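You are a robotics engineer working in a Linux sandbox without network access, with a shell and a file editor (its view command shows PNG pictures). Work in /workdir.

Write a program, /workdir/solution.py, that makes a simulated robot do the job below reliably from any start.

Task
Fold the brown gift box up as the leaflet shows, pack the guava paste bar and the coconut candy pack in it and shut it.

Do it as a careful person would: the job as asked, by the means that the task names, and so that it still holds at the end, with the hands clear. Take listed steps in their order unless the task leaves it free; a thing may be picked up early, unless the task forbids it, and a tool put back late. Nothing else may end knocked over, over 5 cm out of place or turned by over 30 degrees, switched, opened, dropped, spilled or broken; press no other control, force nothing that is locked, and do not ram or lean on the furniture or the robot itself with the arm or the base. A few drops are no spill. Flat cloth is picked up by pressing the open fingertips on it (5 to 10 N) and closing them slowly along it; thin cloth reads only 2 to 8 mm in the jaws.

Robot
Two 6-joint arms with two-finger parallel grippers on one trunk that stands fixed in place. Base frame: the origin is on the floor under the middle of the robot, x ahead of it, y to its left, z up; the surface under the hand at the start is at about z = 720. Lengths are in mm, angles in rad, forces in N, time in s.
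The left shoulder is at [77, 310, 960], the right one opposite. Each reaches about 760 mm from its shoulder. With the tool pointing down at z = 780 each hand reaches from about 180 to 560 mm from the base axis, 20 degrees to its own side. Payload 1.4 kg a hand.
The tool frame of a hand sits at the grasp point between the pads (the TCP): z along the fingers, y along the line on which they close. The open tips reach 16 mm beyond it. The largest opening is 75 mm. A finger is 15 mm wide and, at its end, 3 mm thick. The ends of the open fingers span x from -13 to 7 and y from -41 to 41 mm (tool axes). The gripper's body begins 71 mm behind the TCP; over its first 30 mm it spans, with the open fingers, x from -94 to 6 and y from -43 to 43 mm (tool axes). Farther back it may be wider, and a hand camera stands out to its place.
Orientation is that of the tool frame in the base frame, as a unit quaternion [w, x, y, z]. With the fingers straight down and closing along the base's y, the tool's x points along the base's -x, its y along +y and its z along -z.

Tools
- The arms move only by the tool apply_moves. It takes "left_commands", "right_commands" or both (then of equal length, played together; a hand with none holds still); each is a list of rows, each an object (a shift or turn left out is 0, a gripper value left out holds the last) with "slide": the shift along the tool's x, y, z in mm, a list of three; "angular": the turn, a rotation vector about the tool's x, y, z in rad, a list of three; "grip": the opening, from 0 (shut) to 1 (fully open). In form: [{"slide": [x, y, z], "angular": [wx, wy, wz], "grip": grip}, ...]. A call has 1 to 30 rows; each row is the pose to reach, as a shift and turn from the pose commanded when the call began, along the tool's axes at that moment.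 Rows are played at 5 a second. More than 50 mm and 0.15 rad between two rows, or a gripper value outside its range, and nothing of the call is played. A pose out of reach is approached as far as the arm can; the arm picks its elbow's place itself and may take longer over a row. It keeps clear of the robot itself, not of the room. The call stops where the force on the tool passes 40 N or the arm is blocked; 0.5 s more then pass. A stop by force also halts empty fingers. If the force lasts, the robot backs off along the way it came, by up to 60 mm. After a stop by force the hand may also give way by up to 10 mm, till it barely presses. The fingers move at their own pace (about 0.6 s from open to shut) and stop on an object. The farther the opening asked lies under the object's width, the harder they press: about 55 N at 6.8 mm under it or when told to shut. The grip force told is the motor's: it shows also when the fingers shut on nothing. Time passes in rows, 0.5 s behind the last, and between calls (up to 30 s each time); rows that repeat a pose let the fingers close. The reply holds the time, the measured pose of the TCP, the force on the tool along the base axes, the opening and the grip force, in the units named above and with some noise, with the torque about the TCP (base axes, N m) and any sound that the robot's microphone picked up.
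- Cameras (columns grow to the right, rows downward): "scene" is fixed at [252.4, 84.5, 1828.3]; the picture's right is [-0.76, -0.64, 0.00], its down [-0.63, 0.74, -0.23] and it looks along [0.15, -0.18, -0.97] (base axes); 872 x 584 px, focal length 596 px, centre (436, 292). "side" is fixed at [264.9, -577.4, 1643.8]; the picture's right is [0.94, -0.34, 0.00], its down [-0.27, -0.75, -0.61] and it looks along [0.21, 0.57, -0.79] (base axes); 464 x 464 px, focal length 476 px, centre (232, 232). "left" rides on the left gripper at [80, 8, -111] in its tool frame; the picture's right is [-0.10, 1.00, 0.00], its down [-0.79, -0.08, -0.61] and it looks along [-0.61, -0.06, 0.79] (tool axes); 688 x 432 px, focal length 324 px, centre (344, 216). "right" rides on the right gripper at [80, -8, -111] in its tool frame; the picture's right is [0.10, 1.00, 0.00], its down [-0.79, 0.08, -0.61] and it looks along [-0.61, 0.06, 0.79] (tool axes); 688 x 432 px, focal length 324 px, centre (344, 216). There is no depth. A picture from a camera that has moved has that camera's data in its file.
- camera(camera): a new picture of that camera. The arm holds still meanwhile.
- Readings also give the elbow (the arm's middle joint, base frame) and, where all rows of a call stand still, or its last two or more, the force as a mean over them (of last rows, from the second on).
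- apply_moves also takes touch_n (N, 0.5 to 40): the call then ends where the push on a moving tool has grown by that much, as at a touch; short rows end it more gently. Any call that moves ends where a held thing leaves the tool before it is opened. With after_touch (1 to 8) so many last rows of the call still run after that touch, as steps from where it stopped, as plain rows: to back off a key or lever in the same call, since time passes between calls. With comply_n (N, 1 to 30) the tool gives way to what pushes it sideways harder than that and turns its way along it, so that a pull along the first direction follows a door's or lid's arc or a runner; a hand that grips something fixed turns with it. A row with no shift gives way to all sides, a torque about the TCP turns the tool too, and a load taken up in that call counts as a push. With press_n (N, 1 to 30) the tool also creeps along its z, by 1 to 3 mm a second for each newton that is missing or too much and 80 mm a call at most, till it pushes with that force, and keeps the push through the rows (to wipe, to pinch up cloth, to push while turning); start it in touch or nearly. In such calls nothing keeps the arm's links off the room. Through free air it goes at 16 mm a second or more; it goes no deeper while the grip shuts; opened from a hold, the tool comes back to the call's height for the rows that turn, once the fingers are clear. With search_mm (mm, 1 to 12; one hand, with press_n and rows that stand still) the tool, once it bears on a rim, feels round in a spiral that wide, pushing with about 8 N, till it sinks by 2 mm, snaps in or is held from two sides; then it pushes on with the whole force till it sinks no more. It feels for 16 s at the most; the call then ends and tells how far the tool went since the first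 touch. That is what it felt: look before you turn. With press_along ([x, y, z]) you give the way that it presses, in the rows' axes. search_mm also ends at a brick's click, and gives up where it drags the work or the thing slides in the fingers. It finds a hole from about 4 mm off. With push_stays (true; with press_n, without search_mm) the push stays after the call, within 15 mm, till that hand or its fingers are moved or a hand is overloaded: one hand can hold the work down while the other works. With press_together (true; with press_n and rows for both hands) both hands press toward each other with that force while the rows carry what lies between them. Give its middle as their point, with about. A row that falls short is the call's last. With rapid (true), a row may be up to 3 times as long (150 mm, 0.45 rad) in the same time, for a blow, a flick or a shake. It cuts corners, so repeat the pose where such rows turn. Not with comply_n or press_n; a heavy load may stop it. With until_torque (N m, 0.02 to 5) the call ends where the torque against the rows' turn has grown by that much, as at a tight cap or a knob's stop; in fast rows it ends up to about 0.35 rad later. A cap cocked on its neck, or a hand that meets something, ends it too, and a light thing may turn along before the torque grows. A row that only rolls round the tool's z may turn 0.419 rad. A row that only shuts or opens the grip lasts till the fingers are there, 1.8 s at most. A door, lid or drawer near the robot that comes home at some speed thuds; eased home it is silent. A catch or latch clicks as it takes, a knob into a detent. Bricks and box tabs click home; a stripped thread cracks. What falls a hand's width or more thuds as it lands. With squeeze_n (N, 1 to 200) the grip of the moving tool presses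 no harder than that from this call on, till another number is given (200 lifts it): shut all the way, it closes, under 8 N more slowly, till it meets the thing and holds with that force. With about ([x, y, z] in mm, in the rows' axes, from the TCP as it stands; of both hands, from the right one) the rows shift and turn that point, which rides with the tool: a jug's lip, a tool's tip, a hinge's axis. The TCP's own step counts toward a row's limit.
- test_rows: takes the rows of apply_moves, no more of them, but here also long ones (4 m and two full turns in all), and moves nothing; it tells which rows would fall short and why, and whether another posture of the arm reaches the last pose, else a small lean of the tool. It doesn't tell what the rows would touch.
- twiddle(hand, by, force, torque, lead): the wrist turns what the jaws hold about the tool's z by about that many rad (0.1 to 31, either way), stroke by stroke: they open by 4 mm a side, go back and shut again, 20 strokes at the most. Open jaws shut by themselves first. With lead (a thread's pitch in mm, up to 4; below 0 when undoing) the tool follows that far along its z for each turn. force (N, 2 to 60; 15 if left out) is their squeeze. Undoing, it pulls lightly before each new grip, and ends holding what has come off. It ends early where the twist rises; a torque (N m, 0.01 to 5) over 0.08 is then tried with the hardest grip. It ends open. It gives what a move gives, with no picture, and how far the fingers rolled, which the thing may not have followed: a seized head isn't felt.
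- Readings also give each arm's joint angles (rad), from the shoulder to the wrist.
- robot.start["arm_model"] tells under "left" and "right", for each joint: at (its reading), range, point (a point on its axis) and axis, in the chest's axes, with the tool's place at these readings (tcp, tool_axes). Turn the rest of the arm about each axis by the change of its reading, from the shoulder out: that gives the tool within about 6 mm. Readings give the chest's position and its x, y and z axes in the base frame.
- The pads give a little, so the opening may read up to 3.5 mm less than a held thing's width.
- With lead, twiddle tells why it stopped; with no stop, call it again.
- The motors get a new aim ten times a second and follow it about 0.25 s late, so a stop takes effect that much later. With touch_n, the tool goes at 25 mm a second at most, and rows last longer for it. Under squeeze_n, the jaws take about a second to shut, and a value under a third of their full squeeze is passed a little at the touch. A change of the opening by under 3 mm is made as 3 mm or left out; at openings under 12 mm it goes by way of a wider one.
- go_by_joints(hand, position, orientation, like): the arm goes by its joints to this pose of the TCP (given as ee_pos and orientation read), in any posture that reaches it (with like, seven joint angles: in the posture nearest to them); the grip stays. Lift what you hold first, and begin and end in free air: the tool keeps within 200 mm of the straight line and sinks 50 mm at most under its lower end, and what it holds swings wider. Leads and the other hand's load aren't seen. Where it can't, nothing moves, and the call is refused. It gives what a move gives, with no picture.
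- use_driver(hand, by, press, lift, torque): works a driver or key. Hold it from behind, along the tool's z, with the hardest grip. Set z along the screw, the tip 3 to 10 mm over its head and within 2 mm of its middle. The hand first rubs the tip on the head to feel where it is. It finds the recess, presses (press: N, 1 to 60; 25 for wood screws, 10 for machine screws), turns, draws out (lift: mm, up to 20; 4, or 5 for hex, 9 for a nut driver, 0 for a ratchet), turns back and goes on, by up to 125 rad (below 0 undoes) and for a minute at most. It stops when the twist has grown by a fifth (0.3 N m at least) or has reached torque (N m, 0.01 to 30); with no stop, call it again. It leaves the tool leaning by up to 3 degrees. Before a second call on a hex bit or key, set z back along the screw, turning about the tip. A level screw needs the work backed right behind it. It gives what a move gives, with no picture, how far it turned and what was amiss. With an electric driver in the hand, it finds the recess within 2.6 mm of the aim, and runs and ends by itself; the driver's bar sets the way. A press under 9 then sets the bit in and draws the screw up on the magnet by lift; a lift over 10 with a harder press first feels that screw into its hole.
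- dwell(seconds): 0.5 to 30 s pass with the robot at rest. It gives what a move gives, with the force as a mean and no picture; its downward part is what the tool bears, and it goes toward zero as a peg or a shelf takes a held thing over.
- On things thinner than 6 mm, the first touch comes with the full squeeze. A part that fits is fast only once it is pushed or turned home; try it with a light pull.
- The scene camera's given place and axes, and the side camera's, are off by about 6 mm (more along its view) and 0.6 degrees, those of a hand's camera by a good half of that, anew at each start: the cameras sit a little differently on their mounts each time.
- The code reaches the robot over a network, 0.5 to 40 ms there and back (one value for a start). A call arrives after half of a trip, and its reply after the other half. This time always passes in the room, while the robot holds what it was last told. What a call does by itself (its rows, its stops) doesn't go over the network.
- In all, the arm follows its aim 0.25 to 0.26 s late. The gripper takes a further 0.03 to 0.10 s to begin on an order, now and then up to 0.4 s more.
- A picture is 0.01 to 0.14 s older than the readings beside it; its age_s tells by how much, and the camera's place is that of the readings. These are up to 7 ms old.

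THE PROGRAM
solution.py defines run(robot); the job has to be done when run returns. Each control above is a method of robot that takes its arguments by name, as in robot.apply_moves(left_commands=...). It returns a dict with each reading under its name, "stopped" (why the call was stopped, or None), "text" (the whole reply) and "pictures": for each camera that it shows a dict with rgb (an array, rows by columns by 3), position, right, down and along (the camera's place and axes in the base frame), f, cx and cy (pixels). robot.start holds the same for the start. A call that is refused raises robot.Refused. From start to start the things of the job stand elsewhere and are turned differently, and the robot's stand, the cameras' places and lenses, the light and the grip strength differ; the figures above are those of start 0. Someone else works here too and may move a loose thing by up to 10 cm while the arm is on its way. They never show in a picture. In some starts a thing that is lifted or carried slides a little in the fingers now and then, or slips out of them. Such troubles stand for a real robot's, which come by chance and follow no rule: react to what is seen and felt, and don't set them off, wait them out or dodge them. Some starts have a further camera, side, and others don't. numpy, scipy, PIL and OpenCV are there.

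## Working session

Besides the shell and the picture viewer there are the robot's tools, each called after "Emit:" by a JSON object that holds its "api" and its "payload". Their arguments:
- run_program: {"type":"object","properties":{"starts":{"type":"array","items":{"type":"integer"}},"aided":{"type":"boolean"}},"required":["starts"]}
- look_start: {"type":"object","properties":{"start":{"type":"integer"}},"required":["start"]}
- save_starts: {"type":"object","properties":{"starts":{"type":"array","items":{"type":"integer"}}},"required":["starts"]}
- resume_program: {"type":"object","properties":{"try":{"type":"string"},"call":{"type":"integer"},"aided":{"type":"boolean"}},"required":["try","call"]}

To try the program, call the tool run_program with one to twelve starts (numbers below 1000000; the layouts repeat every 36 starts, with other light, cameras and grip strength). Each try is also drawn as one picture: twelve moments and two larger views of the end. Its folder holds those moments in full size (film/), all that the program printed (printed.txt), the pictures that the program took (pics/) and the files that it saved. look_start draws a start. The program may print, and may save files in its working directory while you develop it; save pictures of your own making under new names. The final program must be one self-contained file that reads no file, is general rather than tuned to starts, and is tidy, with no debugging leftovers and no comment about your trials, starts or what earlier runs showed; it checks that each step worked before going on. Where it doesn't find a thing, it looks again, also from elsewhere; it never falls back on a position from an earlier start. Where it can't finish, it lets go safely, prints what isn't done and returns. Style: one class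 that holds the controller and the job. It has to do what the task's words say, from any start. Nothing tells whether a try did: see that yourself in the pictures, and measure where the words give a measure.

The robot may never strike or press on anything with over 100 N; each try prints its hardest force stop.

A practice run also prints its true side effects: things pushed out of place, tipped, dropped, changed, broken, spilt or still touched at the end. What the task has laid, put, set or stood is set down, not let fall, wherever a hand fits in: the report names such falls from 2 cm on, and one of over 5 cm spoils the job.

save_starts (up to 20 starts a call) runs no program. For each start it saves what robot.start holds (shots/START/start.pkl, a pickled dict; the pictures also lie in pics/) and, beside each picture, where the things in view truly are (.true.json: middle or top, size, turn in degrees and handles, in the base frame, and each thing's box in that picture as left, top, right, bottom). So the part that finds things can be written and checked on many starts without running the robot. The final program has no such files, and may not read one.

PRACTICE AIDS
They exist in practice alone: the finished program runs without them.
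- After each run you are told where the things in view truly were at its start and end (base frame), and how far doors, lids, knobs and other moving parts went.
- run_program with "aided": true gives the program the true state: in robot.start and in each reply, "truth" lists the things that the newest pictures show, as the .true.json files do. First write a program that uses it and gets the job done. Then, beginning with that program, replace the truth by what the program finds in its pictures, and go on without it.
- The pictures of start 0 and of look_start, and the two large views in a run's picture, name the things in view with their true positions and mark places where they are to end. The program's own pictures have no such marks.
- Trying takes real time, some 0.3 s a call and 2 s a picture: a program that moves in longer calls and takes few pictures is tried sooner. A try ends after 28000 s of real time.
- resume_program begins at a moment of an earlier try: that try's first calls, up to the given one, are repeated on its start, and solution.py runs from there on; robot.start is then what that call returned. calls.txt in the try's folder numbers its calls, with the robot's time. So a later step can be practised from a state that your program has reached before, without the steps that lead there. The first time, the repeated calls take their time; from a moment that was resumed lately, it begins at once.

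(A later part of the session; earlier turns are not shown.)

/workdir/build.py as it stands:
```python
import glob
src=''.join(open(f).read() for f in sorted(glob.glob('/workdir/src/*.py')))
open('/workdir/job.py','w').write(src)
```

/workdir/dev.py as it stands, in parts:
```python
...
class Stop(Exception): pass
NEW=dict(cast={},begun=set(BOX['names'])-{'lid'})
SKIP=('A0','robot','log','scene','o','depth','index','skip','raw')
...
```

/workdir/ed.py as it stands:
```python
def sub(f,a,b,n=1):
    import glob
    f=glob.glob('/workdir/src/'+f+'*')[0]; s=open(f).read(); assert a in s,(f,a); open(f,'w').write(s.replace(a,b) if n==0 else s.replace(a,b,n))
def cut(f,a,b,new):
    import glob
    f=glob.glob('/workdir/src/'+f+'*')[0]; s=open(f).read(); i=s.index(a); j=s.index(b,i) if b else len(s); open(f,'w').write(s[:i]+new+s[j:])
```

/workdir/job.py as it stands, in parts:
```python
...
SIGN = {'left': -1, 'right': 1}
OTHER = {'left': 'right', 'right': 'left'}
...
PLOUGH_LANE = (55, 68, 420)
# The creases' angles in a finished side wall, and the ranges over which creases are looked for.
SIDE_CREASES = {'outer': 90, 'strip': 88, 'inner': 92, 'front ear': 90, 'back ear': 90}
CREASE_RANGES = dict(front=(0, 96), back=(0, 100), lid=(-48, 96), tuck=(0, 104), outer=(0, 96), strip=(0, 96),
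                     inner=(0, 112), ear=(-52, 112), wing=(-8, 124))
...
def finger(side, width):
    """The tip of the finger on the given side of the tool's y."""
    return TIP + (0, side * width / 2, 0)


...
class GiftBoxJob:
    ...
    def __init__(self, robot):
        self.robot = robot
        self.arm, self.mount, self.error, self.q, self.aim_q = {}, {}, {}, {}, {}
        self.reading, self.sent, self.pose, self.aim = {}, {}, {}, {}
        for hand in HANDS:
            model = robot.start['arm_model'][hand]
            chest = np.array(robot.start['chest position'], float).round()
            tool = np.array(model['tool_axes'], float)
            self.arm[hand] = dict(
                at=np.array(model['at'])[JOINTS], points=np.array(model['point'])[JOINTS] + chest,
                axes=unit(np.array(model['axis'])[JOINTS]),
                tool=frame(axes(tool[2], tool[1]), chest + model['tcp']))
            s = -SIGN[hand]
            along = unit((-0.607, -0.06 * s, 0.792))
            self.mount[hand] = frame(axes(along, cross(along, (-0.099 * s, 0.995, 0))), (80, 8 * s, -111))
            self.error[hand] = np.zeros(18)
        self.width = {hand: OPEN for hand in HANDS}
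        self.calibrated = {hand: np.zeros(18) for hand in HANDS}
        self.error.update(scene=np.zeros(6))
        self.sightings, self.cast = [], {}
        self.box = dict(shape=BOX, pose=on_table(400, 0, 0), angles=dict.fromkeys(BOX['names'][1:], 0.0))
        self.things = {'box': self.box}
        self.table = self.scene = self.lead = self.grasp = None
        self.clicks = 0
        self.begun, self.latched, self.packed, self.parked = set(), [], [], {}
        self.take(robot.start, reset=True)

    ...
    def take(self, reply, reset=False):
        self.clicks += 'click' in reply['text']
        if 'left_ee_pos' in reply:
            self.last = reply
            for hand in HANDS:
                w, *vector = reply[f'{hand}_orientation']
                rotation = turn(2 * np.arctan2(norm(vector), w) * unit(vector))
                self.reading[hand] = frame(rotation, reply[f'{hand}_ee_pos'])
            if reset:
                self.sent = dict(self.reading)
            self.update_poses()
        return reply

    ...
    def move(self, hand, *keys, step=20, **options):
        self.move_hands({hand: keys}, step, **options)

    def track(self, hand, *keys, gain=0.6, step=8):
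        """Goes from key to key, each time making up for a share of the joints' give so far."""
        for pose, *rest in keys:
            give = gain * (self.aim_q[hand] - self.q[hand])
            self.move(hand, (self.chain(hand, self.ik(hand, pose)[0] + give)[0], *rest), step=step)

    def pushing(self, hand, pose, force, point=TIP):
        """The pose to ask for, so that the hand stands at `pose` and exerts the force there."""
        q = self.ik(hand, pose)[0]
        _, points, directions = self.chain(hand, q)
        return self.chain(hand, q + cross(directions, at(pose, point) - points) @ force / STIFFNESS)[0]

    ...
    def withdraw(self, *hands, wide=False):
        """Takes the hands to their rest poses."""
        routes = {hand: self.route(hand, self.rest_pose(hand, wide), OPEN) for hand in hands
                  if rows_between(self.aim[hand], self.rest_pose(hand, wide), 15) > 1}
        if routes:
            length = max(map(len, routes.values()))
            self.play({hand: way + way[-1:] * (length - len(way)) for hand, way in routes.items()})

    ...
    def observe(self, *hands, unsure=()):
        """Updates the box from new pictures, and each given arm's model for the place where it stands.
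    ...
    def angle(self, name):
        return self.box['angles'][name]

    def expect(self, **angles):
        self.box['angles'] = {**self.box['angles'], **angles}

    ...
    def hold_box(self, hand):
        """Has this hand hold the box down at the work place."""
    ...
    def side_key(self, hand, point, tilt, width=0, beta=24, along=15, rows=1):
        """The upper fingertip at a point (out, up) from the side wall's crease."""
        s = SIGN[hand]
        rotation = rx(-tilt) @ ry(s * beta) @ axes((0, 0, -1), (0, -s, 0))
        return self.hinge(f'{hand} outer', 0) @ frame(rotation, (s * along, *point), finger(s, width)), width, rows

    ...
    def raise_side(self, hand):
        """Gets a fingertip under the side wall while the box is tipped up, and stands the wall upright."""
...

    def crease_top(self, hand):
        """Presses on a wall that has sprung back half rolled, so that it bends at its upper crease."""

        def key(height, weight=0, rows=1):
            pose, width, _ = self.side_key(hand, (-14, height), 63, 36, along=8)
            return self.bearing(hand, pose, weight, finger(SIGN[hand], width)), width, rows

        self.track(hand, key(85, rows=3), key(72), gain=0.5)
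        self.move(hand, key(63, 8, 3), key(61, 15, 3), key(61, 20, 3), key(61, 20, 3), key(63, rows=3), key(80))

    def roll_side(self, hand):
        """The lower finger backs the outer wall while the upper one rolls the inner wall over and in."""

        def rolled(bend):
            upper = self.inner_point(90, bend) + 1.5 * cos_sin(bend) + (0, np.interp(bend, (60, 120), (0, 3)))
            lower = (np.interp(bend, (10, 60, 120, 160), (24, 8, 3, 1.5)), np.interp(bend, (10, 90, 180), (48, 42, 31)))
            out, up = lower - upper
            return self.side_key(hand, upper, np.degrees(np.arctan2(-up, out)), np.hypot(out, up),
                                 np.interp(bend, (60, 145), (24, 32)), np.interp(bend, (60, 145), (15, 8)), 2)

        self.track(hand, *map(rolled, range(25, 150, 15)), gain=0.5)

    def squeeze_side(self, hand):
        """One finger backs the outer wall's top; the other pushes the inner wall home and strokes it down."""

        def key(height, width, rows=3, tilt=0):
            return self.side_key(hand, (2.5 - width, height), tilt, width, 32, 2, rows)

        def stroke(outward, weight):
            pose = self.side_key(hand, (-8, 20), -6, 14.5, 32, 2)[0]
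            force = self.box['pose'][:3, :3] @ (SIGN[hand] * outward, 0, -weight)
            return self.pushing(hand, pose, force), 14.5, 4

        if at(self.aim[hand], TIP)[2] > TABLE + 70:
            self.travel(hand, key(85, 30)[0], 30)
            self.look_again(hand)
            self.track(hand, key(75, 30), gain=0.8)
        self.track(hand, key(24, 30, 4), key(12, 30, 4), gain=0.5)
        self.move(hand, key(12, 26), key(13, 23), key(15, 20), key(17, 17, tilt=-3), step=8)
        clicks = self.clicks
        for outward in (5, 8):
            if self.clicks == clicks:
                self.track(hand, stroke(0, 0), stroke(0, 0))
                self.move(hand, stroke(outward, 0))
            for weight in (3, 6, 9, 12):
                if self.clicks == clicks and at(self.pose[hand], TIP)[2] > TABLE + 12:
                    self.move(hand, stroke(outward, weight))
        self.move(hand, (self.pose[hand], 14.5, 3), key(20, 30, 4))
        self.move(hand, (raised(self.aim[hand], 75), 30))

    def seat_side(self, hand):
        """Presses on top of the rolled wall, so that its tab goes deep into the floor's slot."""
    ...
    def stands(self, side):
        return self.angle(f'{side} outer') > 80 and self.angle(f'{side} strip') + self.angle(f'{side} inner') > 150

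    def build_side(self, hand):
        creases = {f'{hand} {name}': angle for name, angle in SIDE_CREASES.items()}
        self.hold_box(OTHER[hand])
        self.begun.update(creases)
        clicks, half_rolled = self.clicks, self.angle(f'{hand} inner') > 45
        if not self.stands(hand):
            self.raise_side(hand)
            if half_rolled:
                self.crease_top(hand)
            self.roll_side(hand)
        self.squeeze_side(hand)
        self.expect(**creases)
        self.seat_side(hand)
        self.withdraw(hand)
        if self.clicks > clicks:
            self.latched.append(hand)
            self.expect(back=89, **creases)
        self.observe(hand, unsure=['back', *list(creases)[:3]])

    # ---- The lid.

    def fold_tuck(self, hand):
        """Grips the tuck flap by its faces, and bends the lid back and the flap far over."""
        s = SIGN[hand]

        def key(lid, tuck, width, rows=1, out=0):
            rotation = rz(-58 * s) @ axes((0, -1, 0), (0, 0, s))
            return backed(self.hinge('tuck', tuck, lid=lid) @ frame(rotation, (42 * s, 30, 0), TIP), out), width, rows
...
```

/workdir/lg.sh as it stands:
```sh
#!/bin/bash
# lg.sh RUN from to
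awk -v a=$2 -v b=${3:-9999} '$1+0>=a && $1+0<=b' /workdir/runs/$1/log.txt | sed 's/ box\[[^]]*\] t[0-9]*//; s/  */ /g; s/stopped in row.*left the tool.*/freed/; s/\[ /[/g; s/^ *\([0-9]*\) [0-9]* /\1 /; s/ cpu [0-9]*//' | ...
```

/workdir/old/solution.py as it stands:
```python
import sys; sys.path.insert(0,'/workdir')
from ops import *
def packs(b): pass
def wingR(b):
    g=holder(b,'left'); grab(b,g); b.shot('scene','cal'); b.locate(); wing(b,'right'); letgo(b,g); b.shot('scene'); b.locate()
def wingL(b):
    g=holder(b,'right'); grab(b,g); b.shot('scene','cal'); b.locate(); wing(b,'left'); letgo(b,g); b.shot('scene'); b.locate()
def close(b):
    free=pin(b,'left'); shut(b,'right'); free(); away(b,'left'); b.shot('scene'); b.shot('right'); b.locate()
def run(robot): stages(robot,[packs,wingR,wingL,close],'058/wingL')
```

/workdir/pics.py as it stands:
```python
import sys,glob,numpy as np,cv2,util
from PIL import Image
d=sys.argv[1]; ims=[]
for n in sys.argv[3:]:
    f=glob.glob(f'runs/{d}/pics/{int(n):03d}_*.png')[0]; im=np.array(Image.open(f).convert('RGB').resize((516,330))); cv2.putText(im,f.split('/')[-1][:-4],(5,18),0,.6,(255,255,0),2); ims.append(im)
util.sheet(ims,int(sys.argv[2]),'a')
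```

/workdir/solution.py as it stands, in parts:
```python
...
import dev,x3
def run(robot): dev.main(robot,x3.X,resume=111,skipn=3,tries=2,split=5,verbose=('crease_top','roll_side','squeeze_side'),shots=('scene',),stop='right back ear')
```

```bash
cd /workdir && cat > e.py <<'EOF'
from ed import *
cut('f','    def crease_top(self, hand):','    def roll_side(','''    def crease_top(self, hand):
        """Presses down and inward on a wall that has sprung back half rolled, so that its upper crease gives."""
        s = SIGN[hand]

        def key(height, inward=0, weight=0, width=44):
            pose = self.side_key(hand, (-13, height), 76, width, along=8)[0]
            force = self.box['pose'][:3, :3] @ (-s * inward, 0, -weight)
            return self.pushing(hand, pose, force, finger(s, width)), width, 3

        self.track(hand, key(85), key(78), key(72), gain=0.9)
        self.move(hand, key(68, 3), key(66, 5, 8), key(64, 8, 14, 56), key(63, 11, 19, 56), key(63, 11, 19, 56),
                  key(65, width=56), key(82))

''')
EOF
python e.py; python build.py; sed -i "s/split=5,verbose=('crease_top','roll_side','squeeze_side')/split=3,verbose=('crease_top',)/" solution.py; cat solution.py
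```

```text
import sys; sys.path.insert(0,'/workdir')
import dev,x3
def run(robot): dev.main(robot,x3.X,resume=111,skipn=3,tries=2,split=3,verbose=('crease_top',),shots=('scene',),stop='right back ear')
```

Emit:
{"api": "resume_program", "payload": {"try": "111_start199", "call": 258, "aided": true}}

```text
start 199: the program ran to its end; ended at 549 s after 103 calls; force stops 0; side effects: sweets box front is still touched; picture: runs/113_start199/film.png
truly, at the start (base frame, mm): brown gift box middle [337.0, 17.0, 721.0], turned -71.0 degrees; guava paste bar middle [584.0, 294.0, 730.0], turned 7.0 degrees; brown gift box inside top [341.0, 19.0, 723.0], turned -71.0 degrees; coconut candy pack middle [570.0, -366.0, 729.0], turned -40.0 degrees; brown gift box left inner wall middle [276.0, 196.0, 721.0], turned to -0.0 degrees (shut 90.0, open 0.0); brown gift box left wall top middle [287.0, 164.0, 721.0], turned to -0.0 degrees (shut 90.0, open 0.0); brown gift box left outer wall middle [298.0, 131.0, 721.0], turned to -0.0 degrees (shut 90.0, open 0.0); brown gift box left back ear middle [379.0, 145.0, 721.0], turned to 0.0 degrees (shut 90.0, open 0.0); brown gift box right inner wall middle [398.0, -161.0, 721.0], turned to -0.0 degrees (shut 90.0, open 0.0); brown gift box left lid wing middle [460.0, 165.0, 721.0], turned to 0.0 degrees (shut 90.0, open 0.0)
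truly, at the end (base frame, mm): brown gift box middle [415.0, 2.0, 722.0], turned -89.0 degrees; guava paste bar middle [584.0, 294.0, 730.0], turned 7.0 degrees; brown gift box inside top [419.0, 2.0, 724.0], turned -89.0 degrees; coconut candy pack middle [570.0, -366.0, 729.0], turned -40.0 degrees; brown gift box right front ear middle [365.0, -107.0, 752.0], turned to 0.0 degrees (shut 90.0, open 0.0); brown gift box front wall middle [363.0, 1.0, 753.0], turned to 89.0 degrees (shut 90.0, open 0.0); brown gift box right outer wall middle [417.0, -118.0, 722.0], turned to 0.7 degrees (shut 90.0, open 0.0); brown gift box right wall top middle [418.0, -153.0, 722.0], turned to -0.0 degrees (shut 90.0, open 0.0); brown gift box right back ear middle [476.0, -104.0, 751.0], turned to -12.4 degrees (shut 90.0, open 0.0); brown gift box back wall middle [469.0, 3.0, 753.0], turned to 85.1 degrees (shut 90.0, open 0.0); brown gift box right lid wing middle [478.0, -98.0, 834.0], turned to -0.1 degrees (shut 90.0, open 0.0); brown gift box lid middle [476.0, 3.0, 834.0], turned to -0.2 degrees (shut 90.0, open 0.0); brown gift box left front ear middle [384.0, 87.0, 753.0], turned to 88.8 degrees (shut 90.0, open 0.0); brown gift box right inner wall middle [418.0, -187.0, 722.0], turned to 0.0 degrees (shut 90.0, open 0.0); brown gift box left inner wall middle [413.0, 100.0, 790.0], turned to 73.4 degrees (shut 90.0, open 0.0); brown gift box left back ear middle [445.0, 89.0, 754.0], turned to 85.5 degrees (shut 90.0, open 0.0)
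truly, parts that move: brown gift box left inner wall turns from 90 (shut) to 0 (open) degrees: -0 at the start, -0 to 122.7 on the way, 73.4 at the end; brown gift box left wall top turns from 90 (shut) to 0 (open) degrees: -0 at the start, -0 to 70.8 on the way, 37 at the end; brown gift box left outer wall turns from 90 (shut) to 0 (open) degrees: -0 at the start, -0 to 90.4 on the way, 78.7 at the end; brown gift box left back ear turns from 90 (shut) to 0 (open) degrees: 0 at the start, 0 to 99.1 on the way, 85.5 at the end; brown gift box right inner wall turns from 90 (shut) to 0 (open) degrees: -0 at the start, -0 to -0 on the way, 0 at the end; brown gift box left lid wing turns from 90 (shut) to 0 (open) degrees: 0 at the start, 0 to 0.1 on the way, 0.1 at the end; brown gift box right front ear turns from 90 (shut) to 0 (open) degrees: 0 at the start, 0 to 0 on the way, 0 at the end; brown gift box front wall turns from 90 (shut) to 0 (open) degrees: 89.4 at the start, 75.3 to 89.8 on the way, 89 at the end
Trying again to lock the left side wall: a move was stopped: stopped in row 4 (left hand): the arm was blocked; the commanded pose is now the measured one.
Trying again to lock the left side wall: a move was stopped: stopped in row 4 (left hand): the arm was blocked; the commanded pose is now the measured one.
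```

```bash
cd /workdir && W=150 ./lg.sh 113_start199 300 440 | grep -v "pack " | tail -16
```

```text
303 !! ['stopped in row 4 (left hand): the arm was blocked; the commanded pose is now the measured one']
303 SETBACK a move was stopped: stopped in row 4 (left hand): the arm was blocked; the commanded pose is now the measured one in ['build_side', 'squee
307 obs recover/back_off [414.6 4.4 -87.6] l[0.9 1. 2.6] err[-4. 2.4 0.1] Linner=73(-73) Lbe=83(+24) Lfe=89(+14) front=88 back=78 Rbe=-12
307 ## lock the left side wall
310 obs build_side/raise_side/look_again [414.2 5.1 -88. ] l[0.9 -1.7 -0.2] err[-4.3 3.1 -0.3] Lstrip=36(-36) Louter=52(+27) Lfe=89(+14) front=88 back
319 obs raise_side/straighten_back/look_again [410.8 1.3 -89.8] l[0.9 -0.9 1.4] err[-4. 3.3 0.2] Linner=73(-73) Lstrip=36(-36) Louter=52(-36) Lbe=83(+
330 obs build_side/raise_side [410.8 1.5 -89.8] l[1. -2.5 1.3] err[-3.7 3.1 -0.2] Linner=73(-73) Lstrip=36(-36) Lfe=89(+12) front=89 back=87 Rbe=-12
357 !! ['stopped in row 4 (left hand): the arm was blocked; the commanded pose is now the measured one']
357 SETBACK a move was stopped: stopped in row 4 (left hand): the arm was blocked; the commanded pose is now the measured one in ['build_side', 'squee
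361 obs recover/back_off [411.1 4.5 -88.7] l[2.1 1.1 1.6] err[-3.9 2.5 0.1] Linner=73(-73) Lbe=86(+20) Lfe=89(+11) front=89 back=85 Rbe=-12
361 ## lock the left side wall
361 END
```

```bash
cd /workdir && grep -n "clicks" src/*.py | cut -c1-140; cat > e.py <<'EOF'
from ed import *
sub('b','self.clicks = 0','self.clicked = False')
sub('b',"self.clicks += 'click' in reply['text']","self.clicked |= 'click' in reply['text']")
sub('f',"""        clicks = self.clicks
        for outward""","""        for outward""")
sub('f',"if self.clicks == clicks:","if not self.clicked:")
sub('f',"if self.clicks == clicks and","if not self.clicked and")
cut('f','    def build_side(self, hand):','    # ---- The lid.','''    def build_side(self, hand):
        """Rolls a side wall over the ears till its tab is heard to click into the floor."""
        creases = {f'{hand} {name}': angle for name, angle in SIDE_CREASES.items()}
        self.hold_box(OTHER[hand])
        self.begun.update(creases)
        if not self.clicked:
            if not self.stands(hand):
                half_rolled = self.angle(f'{hand} inner') > 45
                self.raise_side(hand)
                if half_rolled:
                    self.crease_top(hand)
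                self.roll_side(hand)
                self.expect(**dict(zip(creases, SPRUNG_SIDE)))
            self.squeeze_side(hand)
        if self.clicked:
            self.expect(**creases)
        self.seat_side(hand)
        self.withdraw(hand)
        if self.clicked:
            self.clicked = False
            self.latched.append(hand)
            self.expect(back=89, **creases)
        self.observe(hand, unsure=['back', *list(creases)[:3]])

''')
sub('a','''# The creases' angles in a finished side wall, and the ranges over which creases are looked for.
SIDE_CREASES = {'outer': 90, 'strip': 88, 'inner': 92, 'front ear': 90, 'back ear': 90}
''','''# The creases' angles in a finished side wall and in one that has sprung back; the ranges to look for creases in.
SIDE_CREASES = {'outer': 90, 'strip': 88, 'inner': 92, 'front ear': 90, 'back ear': 90}
SPRUNG_SIDE = (50, 40, 70, 88, 84)
''')
EOF
python e.py; python build.py; sed -i "s/^NEW=dict(/NEW=dict(clicked=False,/" dev.py
```

```text
src/b_arm.py:24:        self.clicks = 0
src/b_arm.py:119:        self.clicks += 'click' in reply['text']
src/f_sides.py:129:        clicks = self.clicks
src/f_sides.py:131:            if self.clicks == clicks:
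src/f_sides.py:135:                if self.clicks == clicks and at(self.pose[hand], TIP)[2] > TABLE + 12:
src/f_sides.py:159:        clicks, half_rolled = self.clicks, self.angle(f'{hand} inner') > 45
src/f_sides.py:169:        if self.clicks > clicks:
```

```bash
cd /workdir && cat > e.py <<'EOF'
from ed import *
sub('f','''        self.begun.update(creases)
        if not self.clicked:
            if not self.stands(hand):
                half_rolled = self.angle(f'{hand} inner') > 45
                self.raise_side(hand)
                if half_rolled:
''','''        self.begun.update(creases)
        rolled_before = self.angle(f'{hand} inner') > 45
        self.clicked &= bool(rolled_before)
        if not self.clicked:
            if not self.stands(hand):
                self.raise_side(hand)
                if rolled_before:
''')
sub('f','''            self.clicked = False
            self.latched''','''            self.latched''')
EOF
python e.py; python build.py; awk 'length>120' job.py | wc -l
```

```text
0
```

Emit:
{"api": "resume_program", "payload": {"try": "111_start199", "call": 258, "aided": true}}

```text
start 199: the program ran to its end; ended at 561 s after 124 calls; force stops 0; side effects: sweets box front is still touched; picture: runs/114_start199/film.png
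truly, at the start (base frame, mm): brown gift box middle [337.0, 17.0, 721.0], turned -71.0 degrees; guava paste bar middle [584.0, 294.0, 730.0], turned 7.0 degrees; brown gift box inside top [341.0, 19.0, 723.0], turned -71.0 degrees; coconut candy pack middle [570.0, -366.0, 729.0], turned -40.0 degrees; brown gift box left inner wall middle [276.0, 196.0, 721.0], turned to -0.0 degrees (shut 90.0, open 0.0); brown gift box left wall top middle [287.0, 164.0, 721.0], turned to -0.0 degrees (shut 90.0, open 0.0); brown gift box left outer wall middle [298.0, 131.0, 721.0], turned to -0.0 degrees (shut 90.0, open 0.0); brown gift box left back ear middle [379.0, 145.0, 721.0], turned to 0.0 degrees (shut 90.0, open 0.0); brown gift box right inner wall middle [398.0, -161.0, 721.0], turned to -0.0 degrees (shut 90.0, open 0.0); brown gift box left lid wing middle [460.0, 165.0, 721.0], turned to 0.0 degrees (shut 90.0, open 0.0)
truly, at the end (base frame, mm): brown gift box middle [413.0, -3.0, 722.0], turned -90.0 degrees; guava paste bar middle [584.0, 294.0, 730.0], turned 7.0 degrees; brown gift box inside top [417.0, -3.0, 723.0], turned -90.0 degrees; coconut candy pack middle [570.0, -366.0, 729.0], turned -40.0 degrees; brown gift box right front ear middle [363.0, -111.0, 752.0], turned to 0.0 degrees (shut 90.0, open 0.0); brown gift box front wall middle [362.0, -4.0, 753.0], turned to 89.7 degrees (shut 90.0, open 0.0); brown gift box right outer wall middle [414.0, -123.0, 722.0], turned to 0.6 degrees (shut 90.0, open 0.0); brown gift box right wall top middle [415.0, -158.0, 722.0], turned to -0.0 degrees (shut 90.0, open 0.0); brown gift box right back ear middle [474.0, -110.0, 751.0], turned to -12.9 degrees (shut 90.0, open 0.0); brown gift box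 back wall middle [468.0, -3.0, 753.0], turned to 84.8 degrees (shut 90.0, open 0.0); brown gift box right lid wing middle [476.0, -103.0, 834.0], turned to -0.1 degrees (shut 90.0, open 0.0); brown gift box lid middle [476.0, -3.0, 834.0], turned to -0.3 degrees (shut 90.0, open 0.0); brown gift box left front ear middle [384.0, 82.0, 752.0], turned to 88.8 degrees (shut 90.0, open 0.0); brown gift box right inner wall middle [415.0, -192.0, 723.0], turned to 0.0 degrees (shut 90.0, open 0.0); brown gift box left inner wall middle [413.0, 95.0, 788.0], turned to 73.3 degrees (shut 90.0, open 0.0); brown gift box left back ear middle [445.0, 84.0, 754.0], turned to 85.5 degrees (shut 90.0, open 0.0)
truly, parts that move: brown gift box left inner wall turns from 90 (shut) to 0 (open) degrees: -0 at the start, -0 to 122.7 on the way, 73.3 at the end; brown gift box left wall top turns from 90 (shut) to 0 (open) degrees: -0 at the start, -0 to 71.5 on the way, 38.4 at the end; brown gift box left outer wall turns from 90 (shut) to 0 (open) degrees: -0 at the start, -0 to 90.4 on the way, 78.6 at the end; brown gift box left back ear turns from 90 (shut) to 0 (open) degrees: 0 at the start, 0 to 99.5 on the way, 85.5 at the end; brown gift box right inner wall turns from 90 (shut) to 0 (open) degrees: -0 at the start, -0 to -0 on the way, 0 at the end; brown gift box left lid wing turns from 90 (shut) to 0 (open) degrees: 0 at the start, 0 to 0.1 on the way, 0.1 at the end; brown gift box right front ear turns from 90 (shut) to 0 (open) degrees: 0 at the start, 0 to 0 on the way, 0 at the end; brown gift box front wall turns from 90 (shut) to 0 (open) degrees: 89.4 at the start, 75.4 to 90.8 on the way, 89.7 at the end
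Trying again to lock the left side wall: a move was stopped: stopped in row 5 (left hand): the arm was blocked; the commanded pose is now the measured one.
Trying again to lock the left side wall: a move was stopped: stopped in row 4 (left hand): the arm was blocked; the commanded pose is now the measured one.
```

```bash
cd /workdir && W=140 ./lg.sh 114_start199 300 440 | grep -v "pack " | grep -E "crease_top|obs" | head -18
```

```text
303 obs recover/back_off [420.8 3.3 -88.5] l[0.6 1.1 1.2] err[-3.8 1.3 0.1] Linner=73(-7) Lbe=86(+19) Lfe=89(+11) front=87 back=77 Rbe=-13
306 obs build_side/raise_side/look_again [420.6 4.1 -88.9] l[0.9 -1.2 -1.2] err[-3.9 2.4 -0.3] Lstrip=36(+4) Louter=52 Lfe=89(+10) front=87 
315 obs raise_side/straighten_back/look_again [408.8 -0.3 -90. ] l[0. -0.6 1.8] err[-4. 2.7 0. ] Linner=73(-5) Lstrip=36(+4) Louter=52(-34) 
326 obs build_side/raise_side [408.6 -0.1 -89.8] l[0.1 -2.8 0.6] err[-4. 2.9 0. ] Linner=73(-4) Lstrip=36(+5) Lfe=89(+10) front=90 back=87 R
330 . crease_top l[-90.7 -17.4 66.2] lag[8.8 6.3 6.2] w43.6 Linner=73 Lstrip=36 Louter=82 Lbe=88 Lfe=89 front=90 back=86 Rbe=-13
332 . crease_top l[-85. -16. 65.3] lag[9.2 6.3 4.8] w43.6 Louter=90 Lbe=90 Lfe=90
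334 . crease_top l[-84.5 -11.3 61. ] lag[12.5 7.7 1.5] w43.6 
336 . crease_top l[-83.8 -6.8 54.3] lag[15. 5.2 -0.9] w43.4 
338 . crease_top l[-85.7 -11.1 48.8] lag[10.3 -1. 0.9] w43.6 Louter=86 Lbe=89
340 . crease_top l[-86.7 -11.9 43.4] lag[8.6 -13.4 -26. ] w44.3 Lstrip=58 Louter=84 Lfe=89
342 . crease_top l[-85.6 -17.7 31.7] lag[5.2 -21.7 -43.6] w57.2 Linner=78 Lstrip=40 Louter=72 Lbe=93
344 . crease_top l[-85. -18.5 29.5] lag[4.1 -35. -59.5] w57.8 Linner=79 Lstrip=39 Lbe=94
346 . crease_top l[-84.9 -18.5 29.5] lag[4. -35. -59.5] w57.8 
348 . crease_top l[-85.2 -16.6 35.3] lag[3.7 -2.8 -13.4] w56.5 Lbe=87
350 . crease_top l[-90.6 -16. 45.1] lag[9.8 7.9 9.4] w43.9 Linner=87 Lstrip=32
352 . crease_top l[-90.6 -16.4 50.6] lag[10.3 8.3 11.6] w43.7 Linner=74 Louter=76
382 obs recover/back_off [409.7 -0.9 -89.4] l[2.2 0.3 2.5] err[-3.7 2.8 0.2] Linner=73(-7) Lbe=86(+21) Lfe=89(+11) front=90 back=85 Rbe=-13
```

```bash
cd /workdir && cat > e.py <<'EOF'
from ed import *
cut('f','        def key(height, inward=0, weight=0, width=44):','    def roll_side(','''        def key(height, inward=0, weight=0):
            pose, width, _ = self.side_key(hand, (-10, height), 76, 42, along=8)
            force = self.box['pose'][:3, :3] @ (-s * inward, 0, -weight)
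            return self.pushing(hand, pose, force, finger(s, width)), width, 3

        self.track(hand, key(85), key(78), key(74), gain=0.7)
        self.move(hand, key(72, 5), key(68, 8, 6), key(66, 11, 11), key(64, 14, 16), key(63, 15, 20),
                  key(63, 15, 20), key(66, 4), key(85))

''')
EOF
python e.py; python build.py; awk 'length>120' job.py | wc -l
```

```text
0
```

Emit:
{"api": "resume_program", "payload": {"try": "111_start199", "call": 258, "aided": true}}

```text
start 199: the program ran to its end; ended at 583 s after 136 calls; force stops 0; side effects: sweets box front is still touched; picture: runs/115_start199/film.png
truly, at the start (base frame, mm): brown gift box middle [337.0, 17.0, 721.0], turned -71.0 degrees; guava paste bar middle [584.0, 294.0, 730.0], turned 7.0 degrees; brown gift box inside top [341.0, 19.0, 723.0], turned -71.0 degrees; coconut candy pack middle [570.0, -366.0, 729.0], turned -40.0 degrees; brown gift box left inner wall middle [276.0, 196.0, 721.0], turned to -0.0 degrees (shut 90.0, open 0.0); brown gift box left wall top middle [287.0, 164.0, 721.0], turned to -0.0 degrees (shut 90.0, open 0.0); brown gift box left outer wall middle [298.0, 131.0, 721.0], turned to -0.0 degrees (shut 90.0, open 0.0); brown gift box left back ear middle [379.0, 145.0, 721.0], turned to 0.0 degrees (shut 90.0, open 0.0); brown gift box right inner wall middle [398.0, -161.0, 721.0], turned to -0.0 degrees (shut 90.0, open 0.0); brown gift box left lid wing middle [460.0, 165.0, 721.0], turned to 0.0 degrees (shut 90.0, open 0.0)
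truly, at the end (base frame, mm): brown gift box middle [415.0, -2.0, 722.0], turned -90.0 degrees; guava paste bar middle [584.0, 294.0, 730.0], turned 7.0 degrees; brown gift box inside top [419.0, -2.0, 723.0], turned -90.0 degrees; coconut candy pack middle [570.0, -366.0, 729.0], turned -40.0 degrees; brown gift box right front ear middle [364.0, -109.0, 752.0], turned to 0.0 degrees (shut 90.0, open 0.0); brown gift box front wall middle [364.0, -2.0, 753.0], turned to 89.8 degrees (shut 90.0, open 0.0); brown gift box right outer wall middle [415.0, -122.0, 722.0], turned to 0.5 degrees (shut 90.0, open 0.0); brown gift box right wall top middle [415.0, -157.0, 722.0], turned to -0.0 degrees (shut 90.0, open 0.0); brown gift box right back ear middle [475.0, -109.0, 751.0], turned to -12.0 degrees (shut 90.0, open 0.0); brown gift box back wall middle [471.0, -2.0, 753.0], turned to 82.7 degrees (shut 90.0, open 0.0); brown gift box right lid wing middle [481.0, -102.0, 833.0], turned to -0.1 degrees (shut 90.0, open 0.0); brown gift box lid middle [481.0, -2.0, 834.0], turned to -0.3 degrees (shut 90.0, open 0.0); brown gift box left front ear middle [386.0, 84.0, 752.0], turned to 88.8 degrees (shut 90.0, open 0.0); brown gift box right inner wall middle [415.0, -190.0, 722.0], turned to 0.0 degrees (shut 90.0, open 0.0); brown gift box left back ear middle [448.0, 87.0, 754.0], turned to 79.4 degrees (shut 90.0, open 0.0); brown gift box left inner wall middle [415.0, 111.0, 786.0], turned to 74.3 degrees (shut 90.0, open 0.0)
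truly, parts that move: brown gift box left inner wall turns from 90 (shut) to 0 (open) degrees: -0 at the start, -0 to 125.8 on the way, 74.3 at the end; brown gift box left wall top turns from 90 (shut) to 0 (open) degrees: -0 at the start, -0 to 71.4 on the way, 30.5 at the end; brown gift box left outer wall turns from 90 (shut) to 0 (open) degrees: -0 at the start, -0 to 90.5 on the way, 51.9 at the end; brown gift box left back ear turns from 90 (shut) to 0 (open) degrees: 0 at the start, 0 to 99.5 on the way, 79.4 at the end; brown gift box right inner wall turns from 90 (shut) to 0 (open) degrees: -0 at the start, -0 to -0 on the way, 0 at the end; brown gift box left lid wing turns from 90 (shut) to 0 (open) degrees: 0 at the start, 0 to 0.1 on the way, 0.1 at the end; brown gift box right front ear turns from 90 (shut) to 0 (open) degrees: 0 at the start, 0 to 0 on the way, 0 at the end; brown gift box front wall turns from 90 (shut) to 0 (open) degrees: 89.4 at the start, 75.9 to 90.5 on the way, 89.8 at the end
Trying again to lock the left side wall: a move was stopped: stopped in row 4 (left hand): the arm was blocked; the commanded pose is now the measured one.
```

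```bash
cd /workdir && W=140 ./lg.sh 115_start199 300 440 | grep -v "pack " | grep -E "crease_top" | head -18; python pics.py 115_start199 1 $(ls runs/115_start199/pics | grep left.png | tail -1 | cut -c1-3) >/dev/null
```

```text
336 . crease_top l[-93.4 -18.2 64.4] lag[9.5 6.3 5.2] w42.1 Linner=73 Lstrip=36 Louter=77 Lbe=88 Lfe=89 front=90 back=86 Rbe=-12
338 . crease_top l[-89. -16.3 61.5] lag[10.6 5.6 5. ] w42.1 Louter=84 Lbe=89
340 . crease_top l[-85.4 -13.8 58.8] lag[9.5 7.9 3.9] w42.1 Louter=90 Lbe=90
342 . crease_top l[-85.2 -11.1 54.9] lag[8.8 8. 3. ] w41.9 
344 . crease_top l[-86.3 -16.7 50.9] lag[11.4 1.8 4.7] w42.1 Louter=86
346 . crease_top l[-86.5 -18.4 46.6] lag[12.1 -7.6 -16.6] w42.5 Lstrip=44
348 . crease_top l[-86.2 -18.1 43.6] lag[12.5 -19.4 -32.9] w42.8 Lstrip=58 Louter=84 Lbe=89
350 . crease_top l[-86.1 -20.4 40.8] lag[12.3 -30.1 -49.1] w43.2 
352 . crease_top l[-86.2 -20.2 39.2] lag[9.8 -40.1 -62.6] w43.6 Linner=69 Lstrip=62
354 . crease_top l[-86.2 -20.2 39.2] lag[9.8 -40. -62.6] w43.6 
356 . crease_top l[-86.3 -18.7 44. ] lag[9.8 -13.4 -23.9] w43.0 
358 . crease_top l[-88.4 -17.9 49.6] lag[9.7 6.2 5.2] w42.1 Linner=70 Lstrip=39 Louter=83
360 . crease_top l[-91.5 -16.7 57.5] lag[8.4 8.6 8.6] w42.1 Lstrip=36 Louter=81
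```

```bash
cd /workdir; ls; grep -n "crease_top\|rolled_before\|self.clicked" src/*.py; diff -r old/src_104 src
```

```text
__pycache__
box.py
build.py
cal.py
cal2.py
cal3.py
cal4.py
ck
dev.py
dry.py
dryrun.py
e.py
e2.py
ed.py
ends.py
fake.py
geo.py
go.sh
job.py
kin.py
lg.sh
lib.py
old
ops.py
ov.py
pics
pics.py
pk.py
probe.py
reach.py
refit.py
runs
sh.sh
sh2.sh
shots
show.py
sm.py
sm2.py
solution.py
src
start0
summ.py
t.py
t1.py
t10.py
t11.py
t12.py
t13.py
t14.py
t15.py
t16.py
t17.py
t2.py
t3.py
t4.py
t4b.py
t5.py
t6.py
t7.py
t8.py
t9.py
tips.py
tr.sh
util.py
v
x1.py
x2.py
x3.py
src/b_arm.py:24:        self.clicked = False
src/b_arm.py:119:        self.clicked |= 'click' in reply['text']
src/f_sides.py:87:    def crease_top(self, hand):
src/f_sides.py:130:            if not self.clicked:
src/f_sides.py:134:                if not self.clicked and at(self.pose[hand], TIP)[2] > TABLE + 12:
src/f_sides.py:159:        rolled_before = self.angle(f'{hand} inner') > 45
src/f_sides.py:160:        self.clicked &= bool(rolled_before)
src/f_sides.py:161:        if not self.clicked:
src/f_sides.py:164:                if rolled_before:
src/f_sides.py:165:                    self.crease_top(hand)
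src/f_sides.py:169:        if self.clicked:
src/f_sides.py:173:        if self.clicked:
diff -r old/src_104/a_head.py src/a_head.py
63c63
< # The creases' angles in a finished side wall, and the ranges over which creases are looked for.
---
> # The creases' angles in a finished side wall and in one that has sprung back; the ranges to look for creases in.
64a65
> SPRUNG_SIDE = (50, 40, 70, 88, 84)
diff -r old/src_104/b_arm.py src/b_arm.py
24c24
<         self.clicks = 0
---
>         self.clicked = False
119c119
<         self.clicks += 'click' in reply['text']
---
>         self.clicked |= 'click' in reply['text']
diff -r old/src_104/f_sides.py src/f_sides.py
35,45c35,45
<         def key(angle, gap=0):
<             rotation = self.box['pose'][:3, :3] @ lean(90 + 90 * s, 63, 90 * s)
<             return frame(rotation, at(self.hinge('back', angle), (76 * s, 32, -7.5 - gap)), TIP), 0
< 
<         start = key(min(self.angle('back') - 12, 60), 12)
<         self.travel(hand, backed(start[0], 90), 0)
<         self.move(hand, start)
<         self.move(hand, key(65), key(80), step=6)
<         self.track(hand, key(90), key(93), key(93), gain=0.8)
<         self.move(hand, key(80), key(68), key(65, 5), (backed(key(65, 5)[0], 90), 0), step=8)
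<         self.expect(back=88)
---
>         def key(angle, gap=0, out=0):
>             rotation = self.box['pose'][:3, :3] @ lean(90 + 90 * s, 67, 90 * s)
>             return backed(frame(rotation, at(self.hinge('back', angle), (70 * s, 32, -7.5 - gap)), TIP), out), 0
> 
>         start = min(self.angle('back') - 12, 60)
>         self.travel(hand, key(start, 12, 90)[0], 0)
>         self.look_again(hand)
>         self.track(hand, key(start, 12, 30), key(start, 12), step=15)
>         self.track(hand, *map(key, (65, 80, 90, 93, 93)), gain=0.8, step=6)
>         self.move(hand, key(80), key(68), key(65, 5), key(65, 5, 90), step=8)
>         self.expect(back=86)
77,80c77,83
<             self.straighten_back(hand)
<             self.travel(hand, above[0], 0)
<             self.look_again(hand)
<             self.move(hand, beside, under(10), step=15)
---
>             for _ in range(3):
>                 self.straighten_back(hand)
>                 self.travel(hand, above[0], 0)
>                 self.observe(hand, unsure=['back'])
>                 if self.angle('back') > 82:
>                     break
>             self.move(hand, self.side_key(hand, (160, 25), 60), under(10), step=15)
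83a87,99
>     def crease_top(self, hand):
>         """Presses down and inward on a wall that has sprung back half rolled, so that its upper crease gives."""
>         s = SIGN[hand]
> 
>         def key(height, inward=0, weight=0):
>             pose, width, _ = self.side_key(hand, (-10, height), 76, 42, along=8)
>             force = self.box['pose'][:3, :3] @ (-s * inward, 0, -weight)
>             return self.pushing(hand, pose, force, finger(s, width)), width, 3
> 
>         self.track(hand, key(85), key(78), key(74), gain=0.7)
>         self.move(hand, key(72, 5), key(68, 8, 6), key(66, 11, 11), key(64, 14, 16), key(63, 15, 20),
>                   key(63, 15, 20), key(66, 4), key(85))
> 
113d128
<         clicks = self.clicks
115c130
<             if self.clicks == clicks:
---
>             if not self.clicked:
119c134
<                 if self.clicks == clicks and at(self.pose[hand], TIP)[2] > TABLE + 12:
---
>                 if not self.clicked and at(self.pose[hand], TIP)[2] > TABLE + 12:
139a155
>         """Rolls a side wall over the ears till its tab is heard to click into the floor."""
143,148c159,170
<         clicks = self.clicks
<         if not self.stands(hand):
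<             self.raise_side(hand)
<             self.roll_side(hand)
<         self.squeeze_side(hand)
<         self.expect(**creases)
---
>         rolled_before = self.angle(f'{hand} inner') > 45
>         self.clicked &= bool(rolled_before)
>         if not self.clicked:
>             if not self.stands(hand):
>                 self.raise_side(hand)
>                 if rolled_before:
>                     self.crease_top(hand)
>                 self.roll_side(hand)
>                 self.expect(**dict(zip(creases, SPRUNG_SIDE)))
>             self.squeeze_side(hand)
>         if self.clicked:
>             self.expect(**creases)
151c173
<         if self.clicks > clicks:
---
>         if self.clicked:
```

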